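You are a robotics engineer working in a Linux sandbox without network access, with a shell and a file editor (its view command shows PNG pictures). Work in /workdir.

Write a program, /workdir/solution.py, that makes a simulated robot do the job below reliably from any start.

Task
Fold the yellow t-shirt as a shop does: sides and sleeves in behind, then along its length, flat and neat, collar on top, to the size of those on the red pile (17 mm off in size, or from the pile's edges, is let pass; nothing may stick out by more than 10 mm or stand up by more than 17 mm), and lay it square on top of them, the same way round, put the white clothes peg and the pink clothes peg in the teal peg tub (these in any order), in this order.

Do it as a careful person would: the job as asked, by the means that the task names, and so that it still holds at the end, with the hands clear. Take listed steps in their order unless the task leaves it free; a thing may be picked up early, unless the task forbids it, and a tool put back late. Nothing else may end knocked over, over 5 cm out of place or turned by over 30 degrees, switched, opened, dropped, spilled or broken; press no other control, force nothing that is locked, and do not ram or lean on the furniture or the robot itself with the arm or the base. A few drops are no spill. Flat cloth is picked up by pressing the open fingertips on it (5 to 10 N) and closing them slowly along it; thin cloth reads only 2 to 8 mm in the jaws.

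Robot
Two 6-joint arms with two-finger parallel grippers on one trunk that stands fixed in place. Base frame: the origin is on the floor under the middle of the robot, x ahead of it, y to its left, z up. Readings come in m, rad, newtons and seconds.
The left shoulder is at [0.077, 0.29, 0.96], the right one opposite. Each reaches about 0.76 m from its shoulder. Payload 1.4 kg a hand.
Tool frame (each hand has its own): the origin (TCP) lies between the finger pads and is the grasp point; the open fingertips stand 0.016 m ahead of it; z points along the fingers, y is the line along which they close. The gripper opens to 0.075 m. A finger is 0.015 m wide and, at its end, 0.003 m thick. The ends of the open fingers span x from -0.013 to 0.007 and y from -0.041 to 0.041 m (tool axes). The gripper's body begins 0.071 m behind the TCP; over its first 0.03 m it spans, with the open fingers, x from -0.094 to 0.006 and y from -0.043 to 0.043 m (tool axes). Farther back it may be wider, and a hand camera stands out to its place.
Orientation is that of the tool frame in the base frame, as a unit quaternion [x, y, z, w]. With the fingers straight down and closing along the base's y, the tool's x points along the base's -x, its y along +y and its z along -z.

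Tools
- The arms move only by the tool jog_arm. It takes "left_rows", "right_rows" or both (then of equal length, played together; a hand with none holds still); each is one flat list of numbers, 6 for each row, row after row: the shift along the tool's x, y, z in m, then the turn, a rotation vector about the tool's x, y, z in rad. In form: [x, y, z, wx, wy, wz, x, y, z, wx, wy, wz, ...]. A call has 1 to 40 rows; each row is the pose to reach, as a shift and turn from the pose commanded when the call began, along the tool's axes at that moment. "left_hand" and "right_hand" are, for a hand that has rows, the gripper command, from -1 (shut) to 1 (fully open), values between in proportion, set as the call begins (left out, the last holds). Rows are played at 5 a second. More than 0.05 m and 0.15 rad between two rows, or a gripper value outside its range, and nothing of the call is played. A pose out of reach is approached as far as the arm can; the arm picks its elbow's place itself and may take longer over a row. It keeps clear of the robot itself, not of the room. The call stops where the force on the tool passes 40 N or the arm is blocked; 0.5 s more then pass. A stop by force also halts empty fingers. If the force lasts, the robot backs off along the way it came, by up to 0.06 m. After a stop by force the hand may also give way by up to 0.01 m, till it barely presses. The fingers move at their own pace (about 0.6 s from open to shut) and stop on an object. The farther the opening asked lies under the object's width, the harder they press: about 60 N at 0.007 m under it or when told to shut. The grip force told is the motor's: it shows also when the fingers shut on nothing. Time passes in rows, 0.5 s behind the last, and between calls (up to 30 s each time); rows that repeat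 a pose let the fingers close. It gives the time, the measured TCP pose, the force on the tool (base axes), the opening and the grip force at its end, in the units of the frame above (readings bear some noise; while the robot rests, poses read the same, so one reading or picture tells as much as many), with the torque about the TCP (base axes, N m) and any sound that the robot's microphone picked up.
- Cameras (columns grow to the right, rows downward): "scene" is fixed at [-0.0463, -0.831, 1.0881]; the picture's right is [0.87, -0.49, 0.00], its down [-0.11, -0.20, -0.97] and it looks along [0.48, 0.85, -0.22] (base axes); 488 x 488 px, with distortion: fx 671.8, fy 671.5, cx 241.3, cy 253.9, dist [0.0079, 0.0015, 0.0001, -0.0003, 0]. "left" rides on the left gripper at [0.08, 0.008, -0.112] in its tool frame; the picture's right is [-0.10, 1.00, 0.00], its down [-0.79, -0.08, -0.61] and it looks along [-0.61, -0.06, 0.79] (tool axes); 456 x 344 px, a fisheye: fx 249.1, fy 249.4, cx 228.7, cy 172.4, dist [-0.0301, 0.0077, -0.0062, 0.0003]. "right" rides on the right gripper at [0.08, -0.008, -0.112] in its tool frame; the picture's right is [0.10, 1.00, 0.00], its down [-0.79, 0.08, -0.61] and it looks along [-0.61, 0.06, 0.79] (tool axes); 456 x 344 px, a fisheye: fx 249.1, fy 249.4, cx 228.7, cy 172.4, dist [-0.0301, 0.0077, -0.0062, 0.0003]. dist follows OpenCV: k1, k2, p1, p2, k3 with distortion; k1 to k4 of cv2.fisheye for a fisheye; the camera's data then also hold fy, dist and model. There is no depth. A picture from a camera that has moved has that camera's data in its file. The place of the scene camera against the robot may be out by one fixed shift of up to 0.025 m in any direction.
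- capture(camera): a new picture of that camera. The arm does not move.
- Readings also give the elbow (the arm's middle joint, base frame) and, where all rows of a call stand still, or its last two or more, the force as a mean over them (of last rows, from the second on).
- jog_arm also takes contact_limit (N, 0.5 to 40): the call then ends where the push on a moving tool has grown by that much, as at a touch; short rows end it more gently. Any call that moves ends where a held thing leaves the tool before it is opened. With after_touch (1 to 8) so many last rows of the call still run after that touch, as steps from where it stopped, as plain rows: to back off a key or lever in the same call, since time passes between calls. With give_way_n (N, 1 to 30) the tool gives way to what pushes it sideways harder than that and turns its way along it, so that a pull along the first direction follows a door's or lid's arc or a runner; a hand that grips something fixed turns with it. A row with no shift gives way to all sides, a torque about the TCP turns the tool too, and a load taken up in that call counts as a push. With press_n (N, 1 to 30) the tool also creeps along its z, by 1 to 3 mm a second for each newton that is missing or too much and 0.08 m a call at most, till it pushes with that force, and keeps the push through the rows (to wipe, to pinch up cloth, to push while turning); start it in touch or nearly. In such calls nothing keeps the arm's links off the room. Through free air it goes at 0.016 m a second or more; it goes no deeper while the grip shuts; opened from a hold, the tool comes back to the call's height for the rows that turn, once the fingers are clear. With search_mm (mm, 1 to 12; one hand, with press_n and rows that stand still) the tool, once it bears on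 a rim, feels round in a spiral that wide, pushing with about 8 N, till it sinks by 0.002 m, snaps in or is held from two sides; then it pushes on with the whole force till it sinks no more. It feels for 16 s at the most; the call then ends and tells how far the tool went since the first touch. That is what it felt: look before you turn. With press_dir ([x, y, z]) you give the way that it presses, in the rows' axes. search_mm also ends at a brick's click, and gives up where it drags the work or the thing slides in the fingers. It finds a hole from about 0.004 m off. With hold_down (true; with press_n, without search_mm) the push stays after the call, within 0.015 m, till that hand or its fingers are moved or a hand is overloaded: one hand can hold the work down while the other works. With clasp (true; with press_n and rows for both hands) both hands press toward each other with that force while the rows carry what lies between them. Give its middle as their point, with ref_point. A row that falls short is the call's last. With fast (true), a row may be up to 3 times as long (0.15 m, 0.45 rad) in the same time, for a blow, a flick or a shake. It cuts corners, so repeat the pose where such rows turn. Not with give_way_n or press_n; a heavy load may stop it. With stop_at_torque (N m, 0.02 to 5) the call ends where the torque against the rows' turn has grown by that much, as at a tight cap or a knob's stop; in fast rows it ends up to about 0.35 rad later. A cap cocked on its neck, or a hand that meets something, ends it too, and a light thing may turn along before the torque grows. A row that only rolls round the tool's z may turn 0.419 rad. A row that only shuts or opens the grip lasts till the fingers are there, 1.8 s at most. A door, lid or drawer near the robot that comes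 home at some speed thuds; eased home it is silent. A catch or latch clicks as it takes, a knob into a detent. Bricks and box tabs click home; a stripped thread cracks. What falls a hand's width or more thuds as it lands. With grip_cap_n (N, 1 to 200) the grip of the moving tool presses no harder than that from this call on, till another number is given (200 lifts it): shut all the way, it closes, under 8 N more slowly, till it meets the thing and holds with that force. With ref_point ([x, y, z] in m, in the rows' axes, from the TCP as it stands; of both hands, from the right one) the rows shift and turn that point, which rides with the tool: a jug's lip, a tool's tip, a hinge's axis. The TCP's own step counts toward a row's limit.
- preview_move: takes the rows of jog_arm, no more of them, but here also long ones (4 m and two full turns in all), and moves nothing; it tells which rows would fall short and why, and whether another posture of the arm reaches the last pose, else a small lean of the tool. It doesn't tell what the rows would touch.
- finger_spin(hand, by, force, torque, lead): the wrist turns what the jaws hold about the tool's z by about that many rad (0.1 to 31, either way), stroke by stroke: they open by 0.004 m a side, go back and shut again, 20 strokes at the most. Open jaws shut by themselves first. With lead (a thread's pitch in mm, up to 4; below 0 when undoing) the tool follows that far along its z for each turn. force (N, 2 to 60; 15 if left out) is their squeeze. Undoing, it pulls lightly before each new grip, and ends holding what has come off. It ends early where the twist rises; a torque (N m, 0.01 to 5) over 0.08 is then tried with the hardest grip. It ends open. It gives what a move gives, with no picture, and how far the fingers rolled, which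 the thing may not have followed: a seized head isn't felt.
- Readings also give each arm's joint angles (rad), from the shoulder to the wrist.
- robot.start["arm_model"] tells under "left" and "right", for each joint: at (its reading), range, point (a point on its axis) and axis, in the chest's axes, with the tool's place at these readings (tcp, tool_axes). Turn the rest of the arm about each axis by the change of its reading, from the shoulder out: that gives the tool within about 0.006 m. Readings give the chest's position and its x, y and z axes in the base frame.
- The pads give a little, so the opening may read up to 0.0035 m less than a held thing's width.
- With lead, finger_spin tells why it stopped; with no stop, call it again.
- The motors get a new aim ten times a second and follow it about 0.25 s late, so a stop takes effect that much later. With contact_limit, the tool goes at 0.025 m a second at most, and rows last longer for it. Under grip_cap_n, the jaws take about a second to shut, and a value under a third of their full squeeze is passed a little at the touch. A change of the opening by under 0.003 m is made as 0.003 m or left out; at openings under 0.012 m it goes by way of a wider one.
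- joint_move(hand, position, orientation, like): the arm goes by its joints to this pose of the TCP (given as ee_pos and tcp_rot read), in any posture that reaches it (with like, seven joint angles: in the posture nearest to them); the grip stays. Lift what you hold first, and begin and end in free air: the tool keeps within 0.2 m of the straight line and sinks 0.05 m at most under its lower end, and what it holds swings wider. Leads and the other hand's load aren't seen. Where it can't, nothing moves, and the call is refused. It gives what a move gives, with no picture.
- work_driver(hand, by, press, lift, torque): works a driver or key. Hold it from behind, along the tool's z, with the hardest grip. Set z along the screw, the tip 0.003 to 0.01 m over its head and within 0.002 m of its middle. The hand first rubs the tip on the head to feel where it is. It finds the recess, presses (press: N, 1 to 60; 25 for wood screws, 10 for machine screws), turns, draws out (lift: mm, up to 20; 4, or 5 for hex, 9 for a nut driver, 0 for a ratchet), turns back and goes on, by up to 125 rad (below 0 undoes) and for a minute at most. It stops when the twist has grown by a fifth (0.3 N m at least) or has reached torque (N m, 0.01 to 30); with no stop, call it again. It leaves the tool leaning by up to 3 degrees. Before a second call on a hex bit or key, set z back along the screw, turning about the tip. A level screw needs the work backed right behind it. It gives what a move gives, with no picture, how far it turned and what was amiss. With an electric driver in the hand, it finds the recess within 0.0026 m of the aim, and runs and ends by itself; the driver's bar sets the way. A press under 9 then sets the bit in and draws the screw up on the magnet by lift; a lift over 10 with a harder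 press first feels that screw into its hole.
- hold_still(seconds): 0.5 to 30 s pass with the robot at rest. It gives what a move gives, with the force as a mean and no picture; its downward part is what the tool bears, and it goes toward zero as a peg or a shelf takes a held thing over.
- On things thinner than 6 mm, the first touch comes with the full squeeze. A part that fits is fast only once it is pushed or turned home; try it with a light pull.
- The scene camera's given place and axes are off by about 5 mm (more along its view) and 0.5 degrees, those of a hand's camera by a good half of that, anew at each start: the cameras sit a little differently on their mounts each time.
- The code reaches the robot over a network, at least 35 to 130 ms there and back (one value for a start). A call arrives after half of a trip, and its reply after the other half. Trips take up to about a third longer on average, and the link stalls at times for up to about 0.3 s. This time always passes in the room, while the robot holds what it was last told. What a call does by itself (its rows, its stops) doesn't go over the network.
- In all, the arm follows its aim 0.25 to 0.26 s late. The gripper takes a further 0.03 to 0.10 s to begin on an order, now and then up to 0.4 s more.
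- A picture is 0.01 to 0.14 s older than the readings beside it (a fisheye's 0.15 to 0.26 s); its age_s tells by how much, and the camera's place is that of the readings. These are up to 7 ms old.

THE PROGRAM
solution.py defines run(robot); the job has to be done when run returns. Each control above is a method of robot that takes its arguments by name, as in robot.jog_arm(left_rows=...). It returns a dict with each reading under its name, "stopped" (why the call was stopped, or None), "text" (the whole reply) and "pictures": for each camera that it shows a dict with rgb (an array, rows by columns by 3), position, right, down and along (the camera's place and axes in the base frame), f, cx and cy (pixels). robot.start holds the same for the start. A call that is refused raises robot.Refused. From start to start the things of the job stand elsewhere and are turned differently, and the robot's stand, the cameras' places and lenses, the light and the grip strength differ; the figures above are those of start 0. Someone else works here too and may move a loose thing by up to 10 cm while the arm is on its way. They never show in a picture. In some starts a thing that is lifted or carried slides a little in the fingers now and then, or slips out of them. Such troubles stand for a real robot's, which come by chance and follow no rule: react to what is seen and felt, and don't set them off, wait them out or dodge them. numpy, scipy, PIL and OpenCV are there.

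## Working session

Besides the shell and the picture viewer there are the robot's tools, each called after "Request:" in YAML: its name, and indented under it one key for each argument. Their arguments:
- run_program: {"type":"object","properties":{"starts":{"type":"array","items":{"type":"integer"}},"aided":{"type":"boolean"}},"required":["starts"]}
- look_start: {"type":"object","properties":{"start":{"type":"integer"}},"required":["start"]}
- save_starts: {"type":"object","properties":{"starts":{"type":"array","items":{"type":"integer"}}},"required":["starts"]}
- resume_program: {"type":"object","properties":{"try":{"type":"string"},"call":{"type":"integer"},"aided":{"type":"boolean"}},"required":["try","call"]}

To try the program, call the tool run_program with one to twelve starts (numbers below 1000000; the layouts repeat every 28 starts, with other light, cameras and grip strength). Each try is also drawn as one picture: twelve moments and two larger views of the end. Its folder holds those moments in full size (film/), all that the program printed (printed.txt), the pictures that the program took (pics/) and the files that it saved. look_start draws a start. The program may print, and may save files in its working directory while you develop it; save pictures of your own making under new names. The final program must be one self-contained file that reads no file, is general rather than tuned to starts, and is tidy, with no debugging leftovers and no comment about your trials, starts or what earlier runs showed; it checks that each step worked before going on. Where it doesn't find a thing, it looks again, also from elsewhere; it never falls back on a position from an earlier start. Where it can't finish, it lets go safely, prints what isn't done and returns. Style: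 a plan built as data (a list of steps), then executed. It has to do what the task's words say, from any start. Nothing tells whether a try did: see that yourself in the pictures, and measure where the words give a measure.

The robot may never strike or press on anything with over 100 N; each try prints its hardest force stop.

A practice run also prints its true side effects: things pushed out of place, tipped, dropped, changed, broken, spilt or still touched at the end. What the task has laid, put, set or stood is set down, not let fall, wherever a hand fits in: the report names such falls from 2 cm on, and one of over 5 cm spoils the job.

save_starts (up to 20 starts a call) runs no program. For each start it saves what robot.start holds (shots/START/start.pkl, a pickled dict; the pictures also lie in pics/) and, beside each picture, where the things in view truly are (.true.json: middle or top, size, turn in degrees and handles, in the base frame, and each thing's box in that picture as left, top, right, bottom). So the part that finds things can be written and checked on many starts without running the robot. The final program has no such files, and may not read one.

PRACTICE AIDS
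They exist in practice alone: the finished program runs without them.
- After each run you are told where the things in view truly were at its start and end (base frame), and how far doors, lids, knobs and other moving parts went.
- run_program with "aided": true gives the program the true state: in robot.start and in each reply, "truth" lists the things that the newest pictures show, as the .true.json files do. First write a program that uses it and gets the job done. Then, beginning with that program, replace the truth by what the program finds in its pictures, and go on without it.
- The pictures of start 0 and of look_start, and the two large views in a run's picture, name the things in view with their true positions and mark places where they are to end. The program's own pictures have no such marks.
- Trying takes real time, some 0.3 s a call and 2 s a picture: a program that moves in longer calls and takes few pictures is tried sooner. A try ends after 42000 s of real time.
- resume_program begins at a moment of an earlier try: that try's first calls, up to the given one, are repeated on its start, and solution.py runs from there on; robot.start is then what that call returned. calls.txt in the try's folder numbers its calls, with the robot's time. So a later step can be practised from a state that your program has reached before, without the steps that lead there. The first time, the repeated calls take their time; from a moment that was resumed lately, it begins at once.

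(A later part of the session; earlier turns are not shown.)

View /workdir/pics/tmp.png

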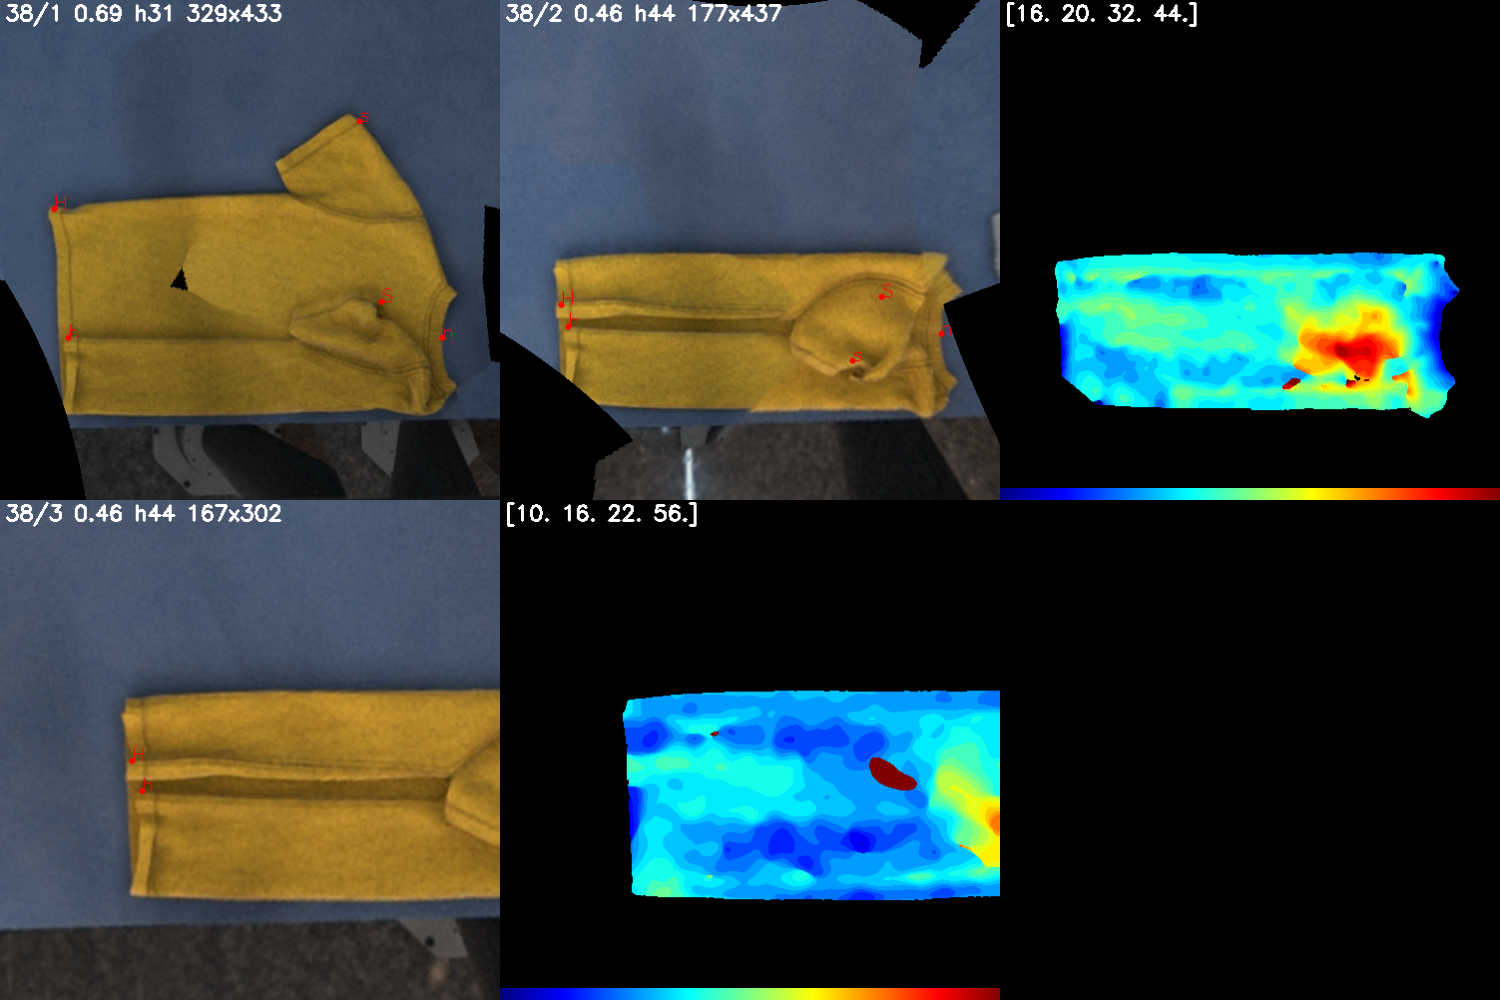

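```bash
cd /workdir && ls -la . src dev && wc -l src/*.py dev/*.py
```

```text
.:
total 96
drwxr-xr-x  9 agent agent  4096 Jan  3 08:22 .
drwxr-xr-x 22 root  root   4096 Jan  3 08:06 ..
drwxr-xr-x  2 agent agent  4096 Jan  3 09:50 __pycache__
drwxr-xr-x  3 agent agent  4096 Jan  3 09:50 dev
drwxr-xr-x  2 agent agent  4096 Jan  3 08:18 pics
drwxr-xr-x 31 agent agent  4096 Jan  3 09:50 runs
drwxr-xr-x 30 agent agent  4096 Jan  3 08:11 shots
-rw-r--r--  1 agent agent 54244 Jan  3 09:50 solution.py
drwxr-xr-x  2 agent agent  4096 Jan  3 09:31 src
drwxr-xr-x  3 agent agent  4096 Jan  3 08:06 start0

dev:
total 904
drwxr-xr-x 3 agent agent   4096 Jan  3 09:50 .
drwxr-xr-x 9 agent agent   4096 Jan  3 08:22 ..
-rw-r--r-- 1 agent agent   5065 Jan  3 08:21 ba.py
-rw-r--r-- 1 agent agent   1658 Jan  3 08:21 ba2.py
-rwxr-xr-x 1 agent agent    143 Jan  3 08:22 build.sh
drwxr-xr-x 2 agent agent   4096 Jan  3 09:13 cal
-rw-r--r-- 1 agent agent 213409 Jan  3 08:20 cal0.pkl
-rw-r--r-- 1 agent agent 207970 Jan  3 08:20 cal13.pkl
-rw-r--r-- 1 agent agent 191432 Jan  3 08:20 cal7.pkl
-rw-r--r-- 1 agent agent 187011 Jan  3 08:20 cal9.pkl
-rw-r--r-- 1 agent agent   1291 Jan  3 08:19 cam.py
-rw-r--r-- 1 agent agent   4270 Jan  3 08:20 feat.py
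-rw-r--r-- 1 agent agent   1470 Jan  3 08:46 hooks.py
-rw-r--r-- 1 agent agent   1524 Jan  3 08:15 kin.py
-rw-r--r-- 1 agent agent    627 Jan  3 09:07 off.py
-rw-r--r-- 1 agent agent   1235 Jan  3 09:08 oldhands.py
-rw-r--r-- 1 agent agent    578 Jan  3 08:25 sheet.py
-rw-r--r-- 1 agent agent    255 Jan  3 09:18 show.sh
-rw-r--r-- 1 agent agent    975 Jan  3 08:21 stiff.py
-rw-r--r-- 1 agent agent    755 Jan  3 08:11 summ.py
-rw-r--r-- 1 agent agent   1555 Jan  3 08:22 x1.py
-rw-r--r-- 1 agent agent   1309 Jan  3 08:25 x2.py
-rw-r--r-- 1 agent agent    888 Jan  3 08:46 x3.py
-rw-r--r-- 1 agent agent    543 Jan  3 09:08 x4.py
-rw-r--r-- 1 agent agent   1381 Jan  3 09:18 x5.py
-rw-r--r-- 1 agent agent    549 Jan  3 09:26 x6.py
-rw-r--r-- 1 agent agent   1224 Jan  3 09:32 x7.py
-rw-r--r-- 1 agent agent   1099 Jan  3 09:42 x8.py
-rw-r--r-- 1 agent agent   1108 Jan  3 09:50 x9.py
-rw-r--r-- 1 agent agent   6568 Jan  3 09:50 xlib.py

src:
total 64
drwxr-xr-x 2 agent agent  4096 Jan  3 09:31 .
drwxr-xr-x 9 agent agent  4096 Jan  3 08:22 ..
-rw-r--r-- 1 agent agent  6817 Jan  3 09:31 a_geometry.py
-rw-r--r-- 1 agent agent  6071 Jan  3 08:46 b_camera.py
-rw-r--r-- 1 agent agent  8135 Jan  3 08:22 c_motion.py
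-rw-r--r-- 1 agent agent 10225 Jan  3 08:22 d_survey.py
-rw-r--r-- 1 agent agent  8768 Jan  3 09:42 e_planner.py
-rw-r--r-- 1 agent agent  5082 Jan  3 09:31 f_shapes.py
  209 src/a_geometry.py
  138 src/b_camera.py
  165 src/c_motion.py
  188 src/d_survey.py
  162 src/e_planner.py
  103 src/f_shapes.py
   80 dev/ba.py
   30 dev/ba2.py
   28 dev/cam.py
   68 dev/feat.py
   23 dev/hooks.py
   27 dev/kin.py
   12 dev/off.py
   26 dev/oldhands.py
    7 dev/sheet.py
   15 dev/stiff.py
   13 dev/summ.py
   21 dev/x1.py
   20 dev/x2.py
   12 dev/x3.py
    9 dev/x4.py
   21 dev/x5.py
    7 dev/x6.py
   12 dev/x7.py
   14 dev/x8.py
   13 dev/x9.py
   73 dev/xlib.py
 1496 total
```

```bash
cd /workdir && cat src/a_geometry.py src/b_camera.py
```

```text
"""Spreads, folds and stacks a t-shirt, then puts two clothes pegs into their tub."""

import copy
import itertools

import cv2
import numpy as np
from scipy import ndimage
from scipy.linalg import solveh_banded
from scipy.spatial import cKDTree
from scipy.spatial.transform import Rotation

cv2.setNumThreads(1)


class Trouble(Exception):
    """A step could not be done."""


# ---------------------------------------------------------------- geometry

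TABLE = 0.74
UP = np.array([0.0, 0.0, 1.0])


def rot_x(a):
    c, s = np.cos(a), np.sin(a)
    return np.array([[1, 0, 0], [0, c, -s], [0, s, c]])


def rot_y(a):
    c, s = np.cos(a), np.sin(a)
    return np.array([[c, 0, s], [0, 1, 0], [-s, 0, c]])


def rot_z(a):
    c, s = np.cos(a), np.sin(a)
    return np.array([[c, -s, 0], [s, c, 0], [0, 0, 1]])


def rot_of(vector):
    return cv2.Rodrigues(np.asarray(vector, float))[0]


def turn_of(matrix):
    return Rotation.from_matrix(matrix).as_rotvec()


def norm(v):
    return np.linalg.norm(v, axis=-1)


def unit(v):
    v = np.asarray(v, float)
    return v / (norm(v)[..., None] + 1e-12)


def heading(angle):
    return np.array([np.cos(angle), np.sin(angle)])


def angle_of(v):
    return np.arctan2(v[1], v[0])


def left_of(v):
    return np.array([-v[1], v[0]])


def wrap(angle, period=2 * np.pi):
    return (angle + period / 2) % period - period / 2


def above(xy, height):
    return np.array([xy[0], xy[1], TABLE + height])


def on_plane(xy, height):
    xy = np.asarray(xy, float)
    return np.concatenate([xy, np.full(xy.shape[:-1] + (1,), TABLE + height)], -1)


# ---------------------------------------------------------------- kinematics
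# Poses are those of the point between the fingertips.

BASES = {"left": np.array([0.06, 0.3, 0.96]), "right": np.array([0.06, -0.3, 0.96])}
SHOULDER, UPPER_ARM, FOREARM, FOREARM_BEND, WRIST = 0.02, 0.264, 0.2522, -0.2401, 0.074
TIP_AHEAD = 0.016
TIP = np.array([0.044, 0.0, 0.1663 + TIP_AHEAD])
JOINT_LOW = np.array([-2.4, -1.0, 0.45, -1.49, -1.45, -2.0])
JOINT_HIGH = np.array([2.4, 2.0, 2.95, 1.49, 1.45, 2.0])
JOINT_LAG = np.array([0.004, 0.011, 0.010, 0.008, 0.008, 0.007])
JOINT_STIFFNESS = np.array([80.0, 80.0, 80.0, 10.0, 10.0, 10.0])
LINK_MASSES = np.array([1.2, 0.9, 0.45, 0.35, 0.7])
JAW_OPEN = 0.075


def skeleton(base, q):
    """Points on the six joint axes, the axes, and the tool's orientation."""
    swing = rot_z(q[0])
    pitch = q[1] + q[2] + q[3]
    points = [base, base + SHOULDER * swing[:, 0]]
    for length, a in ((UPPER_ARM, q[1]), (FOREARM, q[1] + q[2] + FOREARM_BEND), (WRIST, pitch), (0, 0)):
        points.append(points[-1] + length * (np.sin(a) * swing[:, 0] + np.cos(a) * UP))
    wrist = swing @ rot_y(pitch)
    tool = wrist @ rot_x(q[4]) @ rot_z(q[5])
    return np.array(points), np.array([UP, *[swing[:, 1]] * 3, wrist[:, 0], tool[:, 2]]), tool


def forward(base, q):
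    points, _, tool = skeleton(base, q)
    return points[5] + tool @ TIP, tool


def inverse(base, p, tool):
    """Joint angles for a pose; the elbow is straight where it is out of reach."""
    wrist = p - tool @ TIP - base
    swing = np.arctan2(wrist[1], wrist[0])
    m = rot_z(-swing) @ tool
    pitch = np.arctan2(m[0, 2], m[2, 2]) % (2 * np.pi)
    x = np.hypot(wrist[0], wrist[1]) - SHOULDER - WRIST * np.sin(pitch)
    z = wrist[2] - WRIST * np.cos(pitch)
    elbow = np.arccos(np.clip((x * x + z * z - UPPER_ARM**2 - FOREARM**2) / (2 * UPPER_ARM * FOREARM), -1, 1))
    lift = np.arctan2(x, z) - np.arctan2(FOREARM * np.sin(elbow), UPPER_ARM + FOREARM * np.cos(elbow))
    elbow -= FOREARM_BEND
    return np.array([swing, lift, elbow, pitch - lift - elbow,
                     np.arcsin(np.clip(-m[1, 2], -1, 1)), np.arctan2(m[1, 0], m[1, 1])])


def gravity_load(points, axes, tool):
    centres = np.array([(points[1] + points[2]) / 2, (points[2] + points[3]) / 2, points[4] + 0.03 * axes[4],
                        points[4], points[4] + 0.08 * tool[:, 2]])
    load = np.zeros(6)
    for j in range(1, 5):
        lever = LINK_MASSES[j - 1:] @ (centres[j - 1:] - points[j])
        load[j] = 9.81 * (lever[0] * axes[j][1] - lever[1] * axes[j][0])
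    return load


def tool_frame(facing, lean=0.0, roll=0.0):
    """Fingers down, leaning by `lean` toward the direction `facing`; unrolled, they close across it."""
    return rot_z(facing) @ rot_y(np.pi - lean) @ rot_z(roll)


class Arm:
    """One arm: its calibration, and where it has been told to go."""

    # joint offsets, camera shift, camera turn, sag, backlash, base shift
    ERROR_SPREAD = np.r_[[0.02] * 3, [0.05] * 3, [0.004] * 3, [0.006] * 3, [0.002] * 4, [0.002] * 6, [0.004] * 3]

    def __init__(self, side, start):
        self.side = side
        self.sign = 1 if side == "left" else -1
        self.base = BASES[side]
        self.error = np.zeros(len(self.ERROR_SPREAD))
        self.way = np.zeros(6)
        self.jaw = JAW_OPEN
        self.in_step = False
        self.update(start)
        self.aim = self.read.copy()
        self.command = self.read.copy()
        picture = start["pictures"][side]
        p, tool = forward(self.base, self.read)
        self.lens = Lens(picture)
        self.mount = tool.T @ (np.array(picture["position"]) - p), tool.T @ camera_axes(picture)

    def update(self, reply):
        j = reply[self.side + "_joint angles"]
        s = -self.sign
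        self.read = np.array([s * j[0], j[1], j[3], j[4], s * (j[5] - np.pi / 2), s * j[6]])
        self.width = reply[self.side + "_grip_width"]

    def joint_error(self, q):
        sag = np.r_[0, self.error[12:16], 0]
        return self.error[:6] + sag * gravity_load(*skeleton(self.base, q))

    def pose_at(self, q, way=0.0):
        """The true pose that goes with the readings q."""
        return forward(self.base + self.error[22:25], q + self.joint_error(q) + self.error[16:22] * way)

    def pose(self):
        return self.pose_at(self.read, self.way)

    def aimed_pose(self):
        return self.pose_at(self.aim)

    def joints_for(self, p, tool):
        q = inverse(self.base + self.error[22:25], p, tool)
        return q - self.joint_error(q)

    def slack(self, p, tool):
        """How far the tightest joint is from its limit at this pose."""
        q = inverse(self.base, p, tool) - self.error[:6]
        return min((q - JOINT_LOW).min(), (JOINT_HIGH - q).min())

    def camera_at(self, q, way=0.0):
        p, tool = self.pose_at(q, way)
        return p + tool @ (self.mount[0] + self.error[6:9]), tool @ rot_of(self.error[9:12]) @ self.mount[1]

    def bearing(self, p):
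        return angle_of(np.asarray(p)[:2] - self.base[:2])

    def distance(self, p):
        return norm(np.asarray(p)[..., :2] - self.base[:2])

    def rest_joints(self):
        return np.array([0.9 * self.sign, -0.3, 1.5, 1.4, 0.0, 0.0])


# ---------------------------------------------------------------- pictures

HAND_OUTLINE_SHUT = np.array([(230, 122), (268, 175), (302, 228), (308, 248), (356, 244), (370, 300), (325, 344),
                              (140, 344), (118, 295), (126, 240), (160, 236), (195, 170)])
HAND_OUTLINE_OPEN = np.array([(165, 130), (184, 145), (186, 258), (228, 258), (232, 234), (285, 230), (281, 130),
                              (298, 120), (330, 160), (375, 200), (408, 245), (365, 305), (325, 344), (150, 344),
                              (105, 295), (68, 245)])


def camera_axes(picture):
    u, _, v = np.linalg.svd(np.array([picture["right"], picture["down"], picture["along"]], float).T)
    return u @ v


def clear_pixels(side, shut):
    """The part of a hand camera's picture that its own gripper does not cover."""
    mask = np.zeros((344, 456), np.uint8)
    cv2.circle(mask, (228, 172), 250, 1, -1)
    cv2.rectangle(mask, (0, 0), (455, 343), 0, 5)
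    cv2.fillPoly(mask, [HAND_OUTLINE_SHUT if shut else HAND_OUTLINE_OPEN], 0)
    return (mask if side == "left" else mask[:, ::-1]) > 0


class Lens:
    """A fisheye lens."""

    def __init__(self, picture):
        self.focal = np.array([picture["f"], picture["fy"]], float)
        self.centre = np.array([picture["cx"], picture["cy"]], float)
        self.k = np.array(picture["dist"], float)

    def stretch(self, angle):
        t, k = angle * angle, self.k
        return 1 + t * (k[0] + t * (k[1] + t * (k[2] + t * k[3])))

    def pixels(self, local):
        r = np.hypot(local[..., 0], local[..., 1]) + 1e-12
        angle = np.minimum(np.arctan2(r, local[..., 2]), 1.4)
        return local[..., :2] * (angle * self.stretch(angle) / r)[..., None] * self.focal + self.centre

    def rays(self, pixels):
        xy = (np.asarray(pixels, float) - self.centre) / self.focal
        angle = r = norm(xy) + 1e-12
        for _ in range(5):
            angle = r / self.stretch(angle)
        return np.concatenate([xy * (np.sin(angle) / r)[..., None], np.cos(angle)[..., None]], -1)


class Colours:
    """Masks of the things' colours in a white-balanced image."""

    def __init__(self, image):
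        self.smooth = cv2.GaussianBlur(image, (0, 0), 0.7) + 4
        red = np.log(self.smooth[..., 0] / self.smooth[..., 1])
        blue = np.log(self.smooth[..., 2] / self.smooth[..., 1])
        light = self.smooth.mean(2)
        self.table = (blue - red > 0.3) & (blue > 0.12) & (red < -0.08) & (red > -0.42) & (light > 30)
        level = np.median(light[self.table]) if self.table.any() else 110
        self.shirt = (blue < -0.4) & (red > 0.02) & (red < 0.12 - 0.26 * blue)
        self.things = {"white peg": (light > 1.3 * level) & (abs(red) < 0.13) & (abs(blue) < 0.15),
                       "pink peg": (red > 0.12) & (blue > 0.08),
                       "tub": red < -0.55,
                       "pile": (red > 0.27) & (blue > -0.04)}


class View:
    """A hand camera's picture, placed by the arm's present calibration."""

    def __init__(self, arm, rgb):
        self.arm, self.rgb, self.lens = arm, rgb, arm.lens
        self.q, self.way, self.shut = arm.read.copy(), arm.way.copy(), arm.width < 0.03
        self.nudge = np.zeros(6)
        self.place()

    def place(self):
        position, axes = self.arm.camera_at(self.q, self.way)
        self.position, self.axes = position + self.nudge[:3], rot_of(self.nudge[3:]) @ axes

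    def clear(self):
        return clear_pixels(self.arm.side, self.shut)

    def image(self):
        """The picture, white-balanced on the grey body of the gripper."""
        grey = self.rgb[305:, 180:280].reshape(-1, 3).mean(0) + 4
        return (self.rgb * np.clip(grey[1] / grey, 0.87, 1.15)).astype(np.float32)

    def pixels(self, points):
        return self.lens.pixels((points - self.position) @ self.axes)

    def ground(self, pixels, height=0.0):
        rays = self.lens.rays(pixels) @ self.axes.T
        reach = (TABLE + height - self.position[2]) / np.minimum(rays[..., 2], -1e-3)
        return self.position[:2] + rays[..., :2] * reach[..., None]


class Grid:
    """A square raster on the table, seen from above: x runs up its rows and y to the left."""

    def __init__(self, centre, half, cell):
        self.centre, self.cell, self.size = np.asarray(centre, float)[:2], cell, 2 * int(half / cell) + 1

    def places(self, pixels):
        return self.centre - (np.asarray(pixels, float)[..., ::-1] - self.size // 2) * self.cell

    def pixels(self, places):
        return ((self.centre - np.asarray(places)[..., :2]) / self.cell + self.size // 2)[..., ::-1]

    def all_places(self):
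        return self.places(np.stack(np.meshgrid(np.arange(self.size), np.arange(self.size)), -1))

    def sample(self, raster, places):
        at = np.clip(np.round(self.pixels(places)).astype(int), 0, self.size - 1)
        return raster[at[..., 1], at[..., 0]]


def rectify(view, grid, height):
    """A view laid out on the grid, and how good it is at each place."""
    points = on_plane(grid.all_places(), height)
    at = view.pixels(points).astype(np.float32)
    inside = np.minimum(cv2.distanceTransform(view.clear().astype(np.uint8), cv2.DIST_L2, 3) / 10, 1)
    offset = view.position - points
    quality = cv2.remap(inside, at, None, cv2.INTER_LINEAR) * offset[..., 2]**2 / norm(offset)**3
    return cv2.remap(view.image(), at, None, cv2.INTER_CUBIC).clip(0), quality


def top_view(views, grid, height):
    """The views merged on the grid with their exposures matched, and where any of them sees."""
    merged, weights = np.zeros((grid.size, grid.size, 3)), np.zeros((grid.size, grid.size))
    for view in views:
        image, quality = rectify(view, grid, height)
        shared = (quality > 0.3) & (weights > 0.3**10)
        if shared.sum() > 200:
            image *= np.median(merged[shared].sum(1) / (image[shared].sum(1) + 1))
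        weights += quality**10
        merged += (image - merged) * (quality**10 / (weights + 1e-40))[..., None]
    return merged.astype(np.float32), weights > 1e-20
```

```bash
cd /workdir && cat src/c_motion.py src/d_survey.py
```

```text
# ---------------------------------------------------------------- motion

class Rig:
    """Moves both arms in the base frame, making up for their calibration and friction."""

    def __init__(self, robot):
        self.robot = robot
        self.left, self.right = Arm("left", robot.start), Arm("right", robot.start)
        self.arms = [self.left, self.right]
        self.outlooks = {arm: self.make_outlooks(arm) for arm in self.arms}

    def other(self, arm):
        return self.right if arm is self.left else self.left

    def note(self, reply):
        for arm in self.arms:
            arm.update(reply)

    def get_in_step(self, arm, q):
        """An absolute move, after which the commanded pose is known."""
        p, tool = forward(arm.base, q)
        reply = self.robot.joint_move(hand=arm.side, position=(p - TIP_AHEAD * tool[:, 2]).tolist(),
                                      orientation=Rotation.from_matrix(tool).as_quat().tolist())
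        arm.way = np.sign(q - arm.read)
        self.note(reply)
        arm.aim, arm.command, arm.in_step = q.copy(), q.copy(), True

    @staticmethod
    def commands(arm, track, pushes):
        """Joint commands that lead the track by the friction and press down with the given forces."""
        way, last, out = arm.way, arm.aim, []
        for q, push in zip(track, pushes):
            way = np.clip(way + (q - last) / 0.004, -1, 1)
            points, axes, tool = skeleton(arm.base, q)
            torque = np.cross(axes, points[5] + tool @ TIP - points) @ (-push * UP)
            out.append(q + JOINT_LAG * way + torque / JOINT_STIFFNESS)
            last = q
        return np.clip(out, JOINT_LOW - [0, 0, 0.08, 0.03, 0.03, 0.04], JOINT_HIGH + 0.035), way

    def play(self, tracks, jaws=None, push=0.0, settle=0):
        """Plays joint tracks of equal length; False if the robot broke them off."""
        count = len(next(iter(tracks.values())))
        plans, ways = {}, {}
        for arm, track in tracks.items():
            commands, ways[arm] = self.commands(arm, track, np.broadcast_to(push, count))
            plans[arm] = [arm.command, *commands, *[commands[-1]] * settle]
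        longest, i = 0.0, 1
        while i < len(plans[arm]):
            size = max(self.row_size(a, plan[i - 1], plan[i]) for a, plan in plans.items())
            if size > 2.9:
                for plan in plans.values():
                    plan.insert(i, (plan[i - 1] + plan[i]) / 2)
            else:
                longest, i = max(longest, size), i + 1
        for first in range(1, i, 40):
            call = {"fast": True} if longest > 0.98 else {}
            for arm, plan in plans.items():
                call[arm.side + "_rows"] = self.rows(arm, plan[first - 1], plan[first:first + 40])
                if jaws and arm in jaws:
                    arm.jaw = jaws[arm]
                    call[arm.side + "_hand"] = float(np.clip(2 * arm.jaw / JAW_OPEN - 1, -1, 1))
            reply = self.robot.jog_arm(**call)
            self.note(reply)
            if reply["stopped"] or "out of reach" in reply["text"]:
                for arm in plans:
                    arm.aim, arm.command, arm.in_step = arm.read.copy(), arm.read.copy(), False
                return False
        for arm, plan in plans.items():
            arm.aim, arm.command, arm.way = np.array(tracks[arm][-1]), plan[-1], ways[arm]
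        return True

    @staticmethod
    def rows(arm, origin, commands):
        p0, tool0 = forward(arm.base, origin)
        rows = []
        for q in commands:
            p, tool = forward(arm.base, q)
            rows += [*(tool0.T @ (p - p0 - TIP_AHEAD * (tool[:, 2] - tool0[:, 2]))), *turn_of(tool0.T @ tool)]
        return [float(x) for x in rows]

    def row_size(self, arm, q0, q1):
        row = self.rows(arm, q0, [q1])
        return max(norm(row[:3]) / 0.05, norm(row[3:]) / 0.15)

    @staticmethod
    def tracks(paths, step):
        """Joint tracks along straight lines through poses; all arms pass their n-th pose together."""
        paths = {arm: [arm.aimed_pose(), *path] for arm, path in paths.items()}
        lengths = np.max([[max(norm(b[0] - a[0]), 0.3 * norm(turn_of(a[1].T @ b[1])), 1e-6)
                           for a, b in zip(path, path[1:])] for path in paths.values()], axis=0)
        along = np.r_[0, np.cumsum(lengths / step)]
        marks = np.interp(np.linspace(0, along[-1], int(np.ceil(along[-1])) + 1)[1:], along, np.arange(len(along)))
        tracks = {arm: [] for arm in paths}
        for arm, path in paths.items():
            for mark in marks:
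                i = min(int(mark), len(path) - 2)
                (p0, tool0), (p1, tool1), t = path[i], path[i + 1], mark - i
                q = arm.joints_for(p0 + t * (p1 - p0), tool0 @ rot_of(t * turn_of(tool0.T @ tool1)))
                tracks[arm].append(np.clip(q, JOINT_LOW - 0.03, JOINT_HIGH + 0.03))
        return tracks

    def move(self, paths, step=0.045, **how):
        return self.play(self.tracks(paths, step), **how)

    def swing(self, goals, jaws=None, settle=0, floor=0.1):
        """Moves by the joints through free air, keeping the fingertips `floor` above the table on the way."""
        count = int(max(np.ceil(abs((q - arm.aim) * [1, 1, 1, 0.7, 0.7, 0.6]).max() / 0.2) for arm, q in goals.items()))
        count = max(count, 1)
        tracks = {}
        for arm, goal in goals.items():
            tracks[arm] = [arm.aim + (goal - arm.aim) * i / count for i in range(1, count + 1)]
            for q in tracks[arm][:-1]:
                while forward(arm.base, q)[0][2] < TABLE + floor and q[1] > -0.9:
                    q[1] -= 0.03
        return self.play(tracks, jaws, settle=settle)

    def grip(self, jaws, rows=3, push=0.0):
        return self.play({arm: [arm.aim] * rows for arm in jaws}, jaws, push)

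    def rest(self, *arms):
        goals = {arm: arm.rest_joints() for arm in arms if abs(arm.rest_joints() - arm.aim).max() > 0.02}
        if goals:
            self.swing(goals)

    def snap(self, arm):
        return View(arm, np.array(self.robot.capture(camera=arm.side)["pictures"][arm.side]["rgb"]))

    def view_from(self, arm, q):
        self.swing({arm: q}, {arm: 0.0}, settle=2)
        if arm.width > 0.004:
            self.grip({arm: 0.0}, 2)
        return self.snap(arm)

    @staticmethod
    def make_outlooks(arm):
        """Postures well above the table to look from, with the camera's place and axes in each."""
        postures = np.random.default_rng(1).uniform([-1.2, -0.5, 0.5, 0.3, -0.8, -1.8], [1.2, 1.3, 2.0, 1.48, 0.8, 1.8],
                                                    (7000, 6))
        kept = []
        for q in postures:
            p, tool = forward(arm.base, q)
            if p[2] > TABLE + 0.17 and 0.22 < p[0] < 0.7 and tool[2, 2] < -0.5 and -0.1 < p[1] * arm.sign < 0.62:
                kept.append((q, p + tool @ arm.mount[0], tool @ arm.mount[1]))
        return [np.array(column) for column in zip(*kept)]

    def outlook_quality(self, arm, points):
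        """For each outlook and point, how sharply and how squarely the point is seen."""
        _, places, axes = self.outlooks[arm]
        offsets = points - places[:, None]
        at = np.clip(arm.lens.pixels(offsets @ axes), 0, [455, 343]).astype(int)
        clear = ndimage.binary_erosion(clear_pixels(arm.side, True), iterations=6)
        return clear[at[..., 1], at[..., 0]] * abs(offsets[..., 2])**3 / norm(offsets)**4

    def look_at(self, arm, places, count):
        """`count` views that together show these places on the table best."""
        quality = self.outlook_quality(arm, on_plane(places, 0.0))
        chosen = []
        for _ in range(3 * count):
            chosen = chosen[1:] if len(chosen) == count else chosen
            had = quality[chosen].max(0) if chosen else 0.0
            chosen.append(np.log(np.maximum(quality, had) + 0.05).sum(1).argmax())
        postures = sorted(self.outlooks[arm][0][chosen], key=lambda q: abs(q - arm.aim).max())
        return [self.view_from(arm, np.clip(q - arm.joint_error(q), JOINT_LOW, JOINT_HIGH)) for q in postures]


# ---------------------------------------------------------------- survey and calibration

# name: height of its middle, least and greatest area seen from above, share of table around it, weight
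LANDMARKS = {"white peg": (0.008, 4e-4, 3e-3, 0.7, 1.0), "pink peg": (0.008, 4e-4, 3e-3, 0.7, 1.0),
             "tub": (0.02, 5e-3, 2.5e-2, 0.4, 0.5), "pile": (0.021, 3e-2, 8e-2, 0.4, 0.3)}


def find_landmarks(view, colours):
    """Outlines, on the table, of the things that this view shows whole."""
    clear, found = view.clear(), {}
    for name, (height, least, most, surround, _) in LANDMARKS.items():
        mask = cv2.morphologyEx(colours.things[name].astype(np.uint8), cv2.MORPH_CLOSE, np.ones((5, 5)))
        for contour in cv2.findContours(mask, cv2.RETR_EXTERNAL, cv2.CHAIN_APPROX_NONE)[0]:
            pixels = contour[:, 0]
            if len(pixels) < 25 or not clear[pixels[:, 1], pixels[:, 0]].all():
                continue
            outline = cv2.convexHull(view.ground(pixels, height).astype(np.float32))[:, 0]
            if not least < cv2.contourArea(outline) < most or norm(outline.mean(0) - [0.5, 0.0]) > 0.7:
                continue
            body = cv2.fillConvexPoly(np.zeros_like(mask), cv2.convexHull(contour), 1)
            ring = cv2.dilate(body, np.ones((13, 13))) > cv2.dilate(body, np.ones((7, 7)))
            if colours.table[ring].mean() > surround:
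                found[name] = outline
    return found


def centroid(outline):
    m = cv2.moments(np.float32(outline) * 1000)
    return np.array([m["m10"], m["m01"]]) / m["m00"] / 1000


def find_table_edge(view, colours):
    """Pixels on the rim of the table."""
    labels, _ = ndimage.label(ndimage.binary_opening(colours.table, iterations=2))
    table = ((np.bincount(labels.ravel()) > 1500)[labels] & (labels > 0)).astype(np.uint8)
    if not table.any():
        return np.zeros((0, 2))
    pixels = np.vstack([c[:, 0] for c in cv2.findContours(table, cv2.RETR_EXTERNAL, cv2.CHAIN_APPROX_NONE)[0]])
    places = view.ground(pixels)
    far = norm(places - view.position[:2])
    hull = cv2.convexHull(places[far < max(1.5, far.min() + 0.1)].astype(np.float32))
    things = colours.shirt | colours.things["tub"] | colours.things["pile"]
    usable = view.clear() & (cv2.dilate(things.astype(np.uint8), np.ones((11, 11))) == 0)
    kept = np.flatnonzero((far < 0.9) & usable[pixels[:, 1], pixels[:, 0]])[::6]
    pixels = pixels[[i for i in kept if cv2.pointPolygonTest(hull, places[i].tolist(), True) < 0.012]]
    if not len(pixels):
        return np.zeros((0, 2))
    slope = np.stack(np.gradient(cv2.GaussianBlur(table.astype(np.float32), (0, 0), 3))[::-1], -1)
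    normals, steps = unit(slope[pixels[:, 1], pixels[:, 0]]), np.arange(-4, 4.1, 0.5)
    across = (pixels[:, None] + normals[:, None] * steps[:, None]).astype(np.float32)
    profile = cv2.remap(colours.smooth, across, None, cv2.INTER_LINEAR, borderMode=cv2.BORDER_REPLICATE)
    change = (np.diff(profile, axis=1)**2).sum(2)**2 + 1e-9
    return pixels + normals * (change @ (steps[1:] - 0.25) / change.sum(1))[:, None]


class Survey:
    """Fits the table's edges, the things on it and both arms' errors to many views at once."""

    def __init__(self, rig):
        self.rig, self.views = rig, []
        self.table = None  # turn, front edge, right edge, back edge, thickness
        self.places = {}

    def add(self, view):
        colours = Colours(view.image())
        view.rim = view.lens.rays(find_table_edge(view, colours))
        view.marks = {name: unit((above(centroid(outline), LANDMARKS[name][0]) - view.position) @ view.axes)
                      for name, outline in find_landmarks(view, colours).items()}
        self.views.append(view)

    def guess(self):
        for name, (height, *_) in LANDMARKS.items():
            seen = [v.ground(v.lens.pixels(v.marks[name]), height) for v in self.views if name in v.marks]
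            if seen:
                self.places[name] = np.median(seen, axis=0)
        rim = np.vstack([v.ground(v.lens.pixels(v.rim)) for v in self.views])
        bins = np.arange(-1.5, 1.5, 0.01)

        def votes(values):
            return ndimage.gaussian_filter1d(np.histogram(values, bins)[0].astype(float), 1.5)

        turn = max(np.arange(-0.5, 1.1, 0.01), key=lambda a: (votes(rim @ heading(a))**2).sum()
                   + (votes(rim @ left_of(heading(a)))**2).sum())
        depth, along = rim @ heading(turn), rim @ left_of(heading(turn))
        middle = np.mean(list(self.places.values()), axis=0) @ heading(turn)
        front, back = bins[votes(depth[depth < middle]).argmax()], bins[votes(depth[depth > middle + 0.3]).argmax()]
        right = bins[votes(along[(depth > front + 0.08) & (depth < back - 0.08)]).argmax()]
        self.table = np.array([turn, front, right, back, 0.02])

    def misfit(self, view, twist, scene, lines=None):
        """Pixel errors of one view, their weights, and the table edge that each rim pixel lies on."""
        position, axes = view.position + twist[:3], rot_of(twist[3:]) @ view.axes
        inward = np.r_[heading(scene[0]), 0]
        along = np.array([-inward[1], inward[0], 0])
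        outward, offsets = np.array([-inward, -along, inward]), scene[1:4] * [-1, -1, 1]
        anchors = outward * offsets[:, None] + UP * (TABLE - scene[4] * (outward @ position > offsets))[:, None]
        errors = view.rim @ axes.T @ unit(np.cross(anchors - position, [along, inward, along])).T
        lines = abs(errors).argmin(1) if lines is None else lines
        errors, weights = [errors[np.arange(len(lines)), lines]], [np.full(len(lines), 0.4)]
        for i, name in enumerate(self.places):
            if name in view.marks:
                point = above(scene[5 + 2 * i:7 + 2 * i], LANDMARKS[name][0])
                errors.append(unit((point - position) @ axes) - view.marks[name])
                weights.append(np.full(3, LANDMARKS[name][4]))
        return np.concatenate(errors) * view.lens.focal[0], np.concatenate(weights), lines

    @staticmethod
    def sensitivity(view):
        """How the camera's place and turn change with each of its arm's errors."""
        points, axes, tool = skeleton(view.arm.base, view.q)
        joints = np.c_[np.cross(axes, view.position - points), axes]
        return np.vstack([joints, np.c_[tool.T, 0 * tool], np.c_[0 * tool, tool.T],
                          (joints * gravity_load(points, axes, tool)[:, None])[1:5],
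                          joints * view.way[:, None], np.eye(6)[:3]]).T

    def adjust(self):
        """Robust Gauss-Newton; gives the median error in pixels."""
        self.guess()
        scene = np.r_[self.table, np.ravel(list(self.places.values()))]
        n, m, arms = len(scene), len(Arm.ERROR_SPREAD), self.rig.arms
        prior = np.r_[np.ones(n), np.tile(Arm.ERROR_SPREAD, 2)**-2.0]
        wobble = np.diag(np.repeat([0.0005, 0.001], 3)**-2.0)
        for scale in (30, 15, 8, 4, 2, 1.5, 1.5):
            hessian, slope = np.diag(prior), prior * np.r_[np.zeros(n), arms[0].error, arms[1].error]
            left_over = []
            for view in self.views:
                errors, weights, lines = self.misfit(view, np.zeros(6), scene)
                weights = weights / (1 + (errors / scale)**2)
                change = np.array([self.misfit(view, d[:6], scene + d[6:], lines)[0] - errors
                                   for d in 1e-6 * np.eye(6 + n)]).T * 1e6 * weights[:, None]
                own = change[:, :6]
                jacobian = np.c_[change[:, 6:], own @ self.sensitivity(view)]
                reduced = jacobian - own @ np.linalg.solve(own.T @ own + wobble, own.T @ jacobian)
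                index = np.r_[:n, n + m * arms.index(view.arm) + np.arange(m)]
                hessian[np.ix_(index, index)] += reduced.T @ jacobian
                slope[index] += reduced.T @ (errors * weights)
                left_over += list(abs(errors))
            step = -np.linalg.solve(hessian, slope)
            scene += step[:n]
            for arm, change in zip(arms, step[n:].reshape(2, m)):
                arm.error += change
            for view in self.views:
                view.place()
        self.table, self.places = scene[:5], dict(zip(self.places, scene[5:].reshape(-1, 2)))
        return np.median(left_over)

    def sweep(self, arm):
        for swing, roll in ((0.5, 0.0), (0.0, 1.0), (-0.3, -1.0), (-0.7, 0.0)):
            self.add(self.rig.view_from(arm, np.array([swing * arm.sign, 0.1, 1.2, 1.4, 0.0, roll])))
        self.rig.rest(arm)

    def circle(self, arm, count, seed):
        """Views of the things from varied postures."""
        rig = self.rig
        quality = rig.outlook_quality(arm, on_plane(list(self.places.values()), 0.0))
        merit = np.minimum(quality, 0.3).sum(1) + np.random.default_rng(seed).uniform(0, 0.1, len(quality))
        postures = rig.outlooks[arm][0][np.argsort(-merit)[:len(merit) // 3]]
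        chosen = [postures[0]]
        while len(chosen) < count:
            gaps = norm((postures[:, None] - chosen) * [1, 1.5, 1.5, 1, 1, 0.5]).min(1)
            chosen.append(postures[gaps.argmax()])
        while chosen:
            self.add(rig.view_from(arm, chosen.pop(int(abs(np.array(chosen) - arm.aim).max(1).argmin()))))
        rig.rest(arm)

    def run(self):
        for arm in self.rig.arms:
            self.rig.get_in_step(arm, arm.rest_joints())
        for arm in self.rig.arms:
            self.sweep(arm)
        if not any(view.marks for view in self.views):
            raise Trouble("nothing of the job is in sight")
        self.guess()
        for seed in range(3):
            for arm in self.rig.arms:
                self.circle(arm, 16, seed)
            self.fit = self.adjust()
            if self.fit < 0.8 and len(self.places) == len(LANDMARKS):
                return
        raise Trouble("the table and the things on it could not be measured")

    def margin(self, places):
        """How far inside the table's edges these places are."""
        inward = heading(self.table[0])
        depth, along = places @ inward, places @ left_of(inward)
        return np.minimum(np.minimum(depth - self.table[1], self.table[3] - depth), along - self.table[2])
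```

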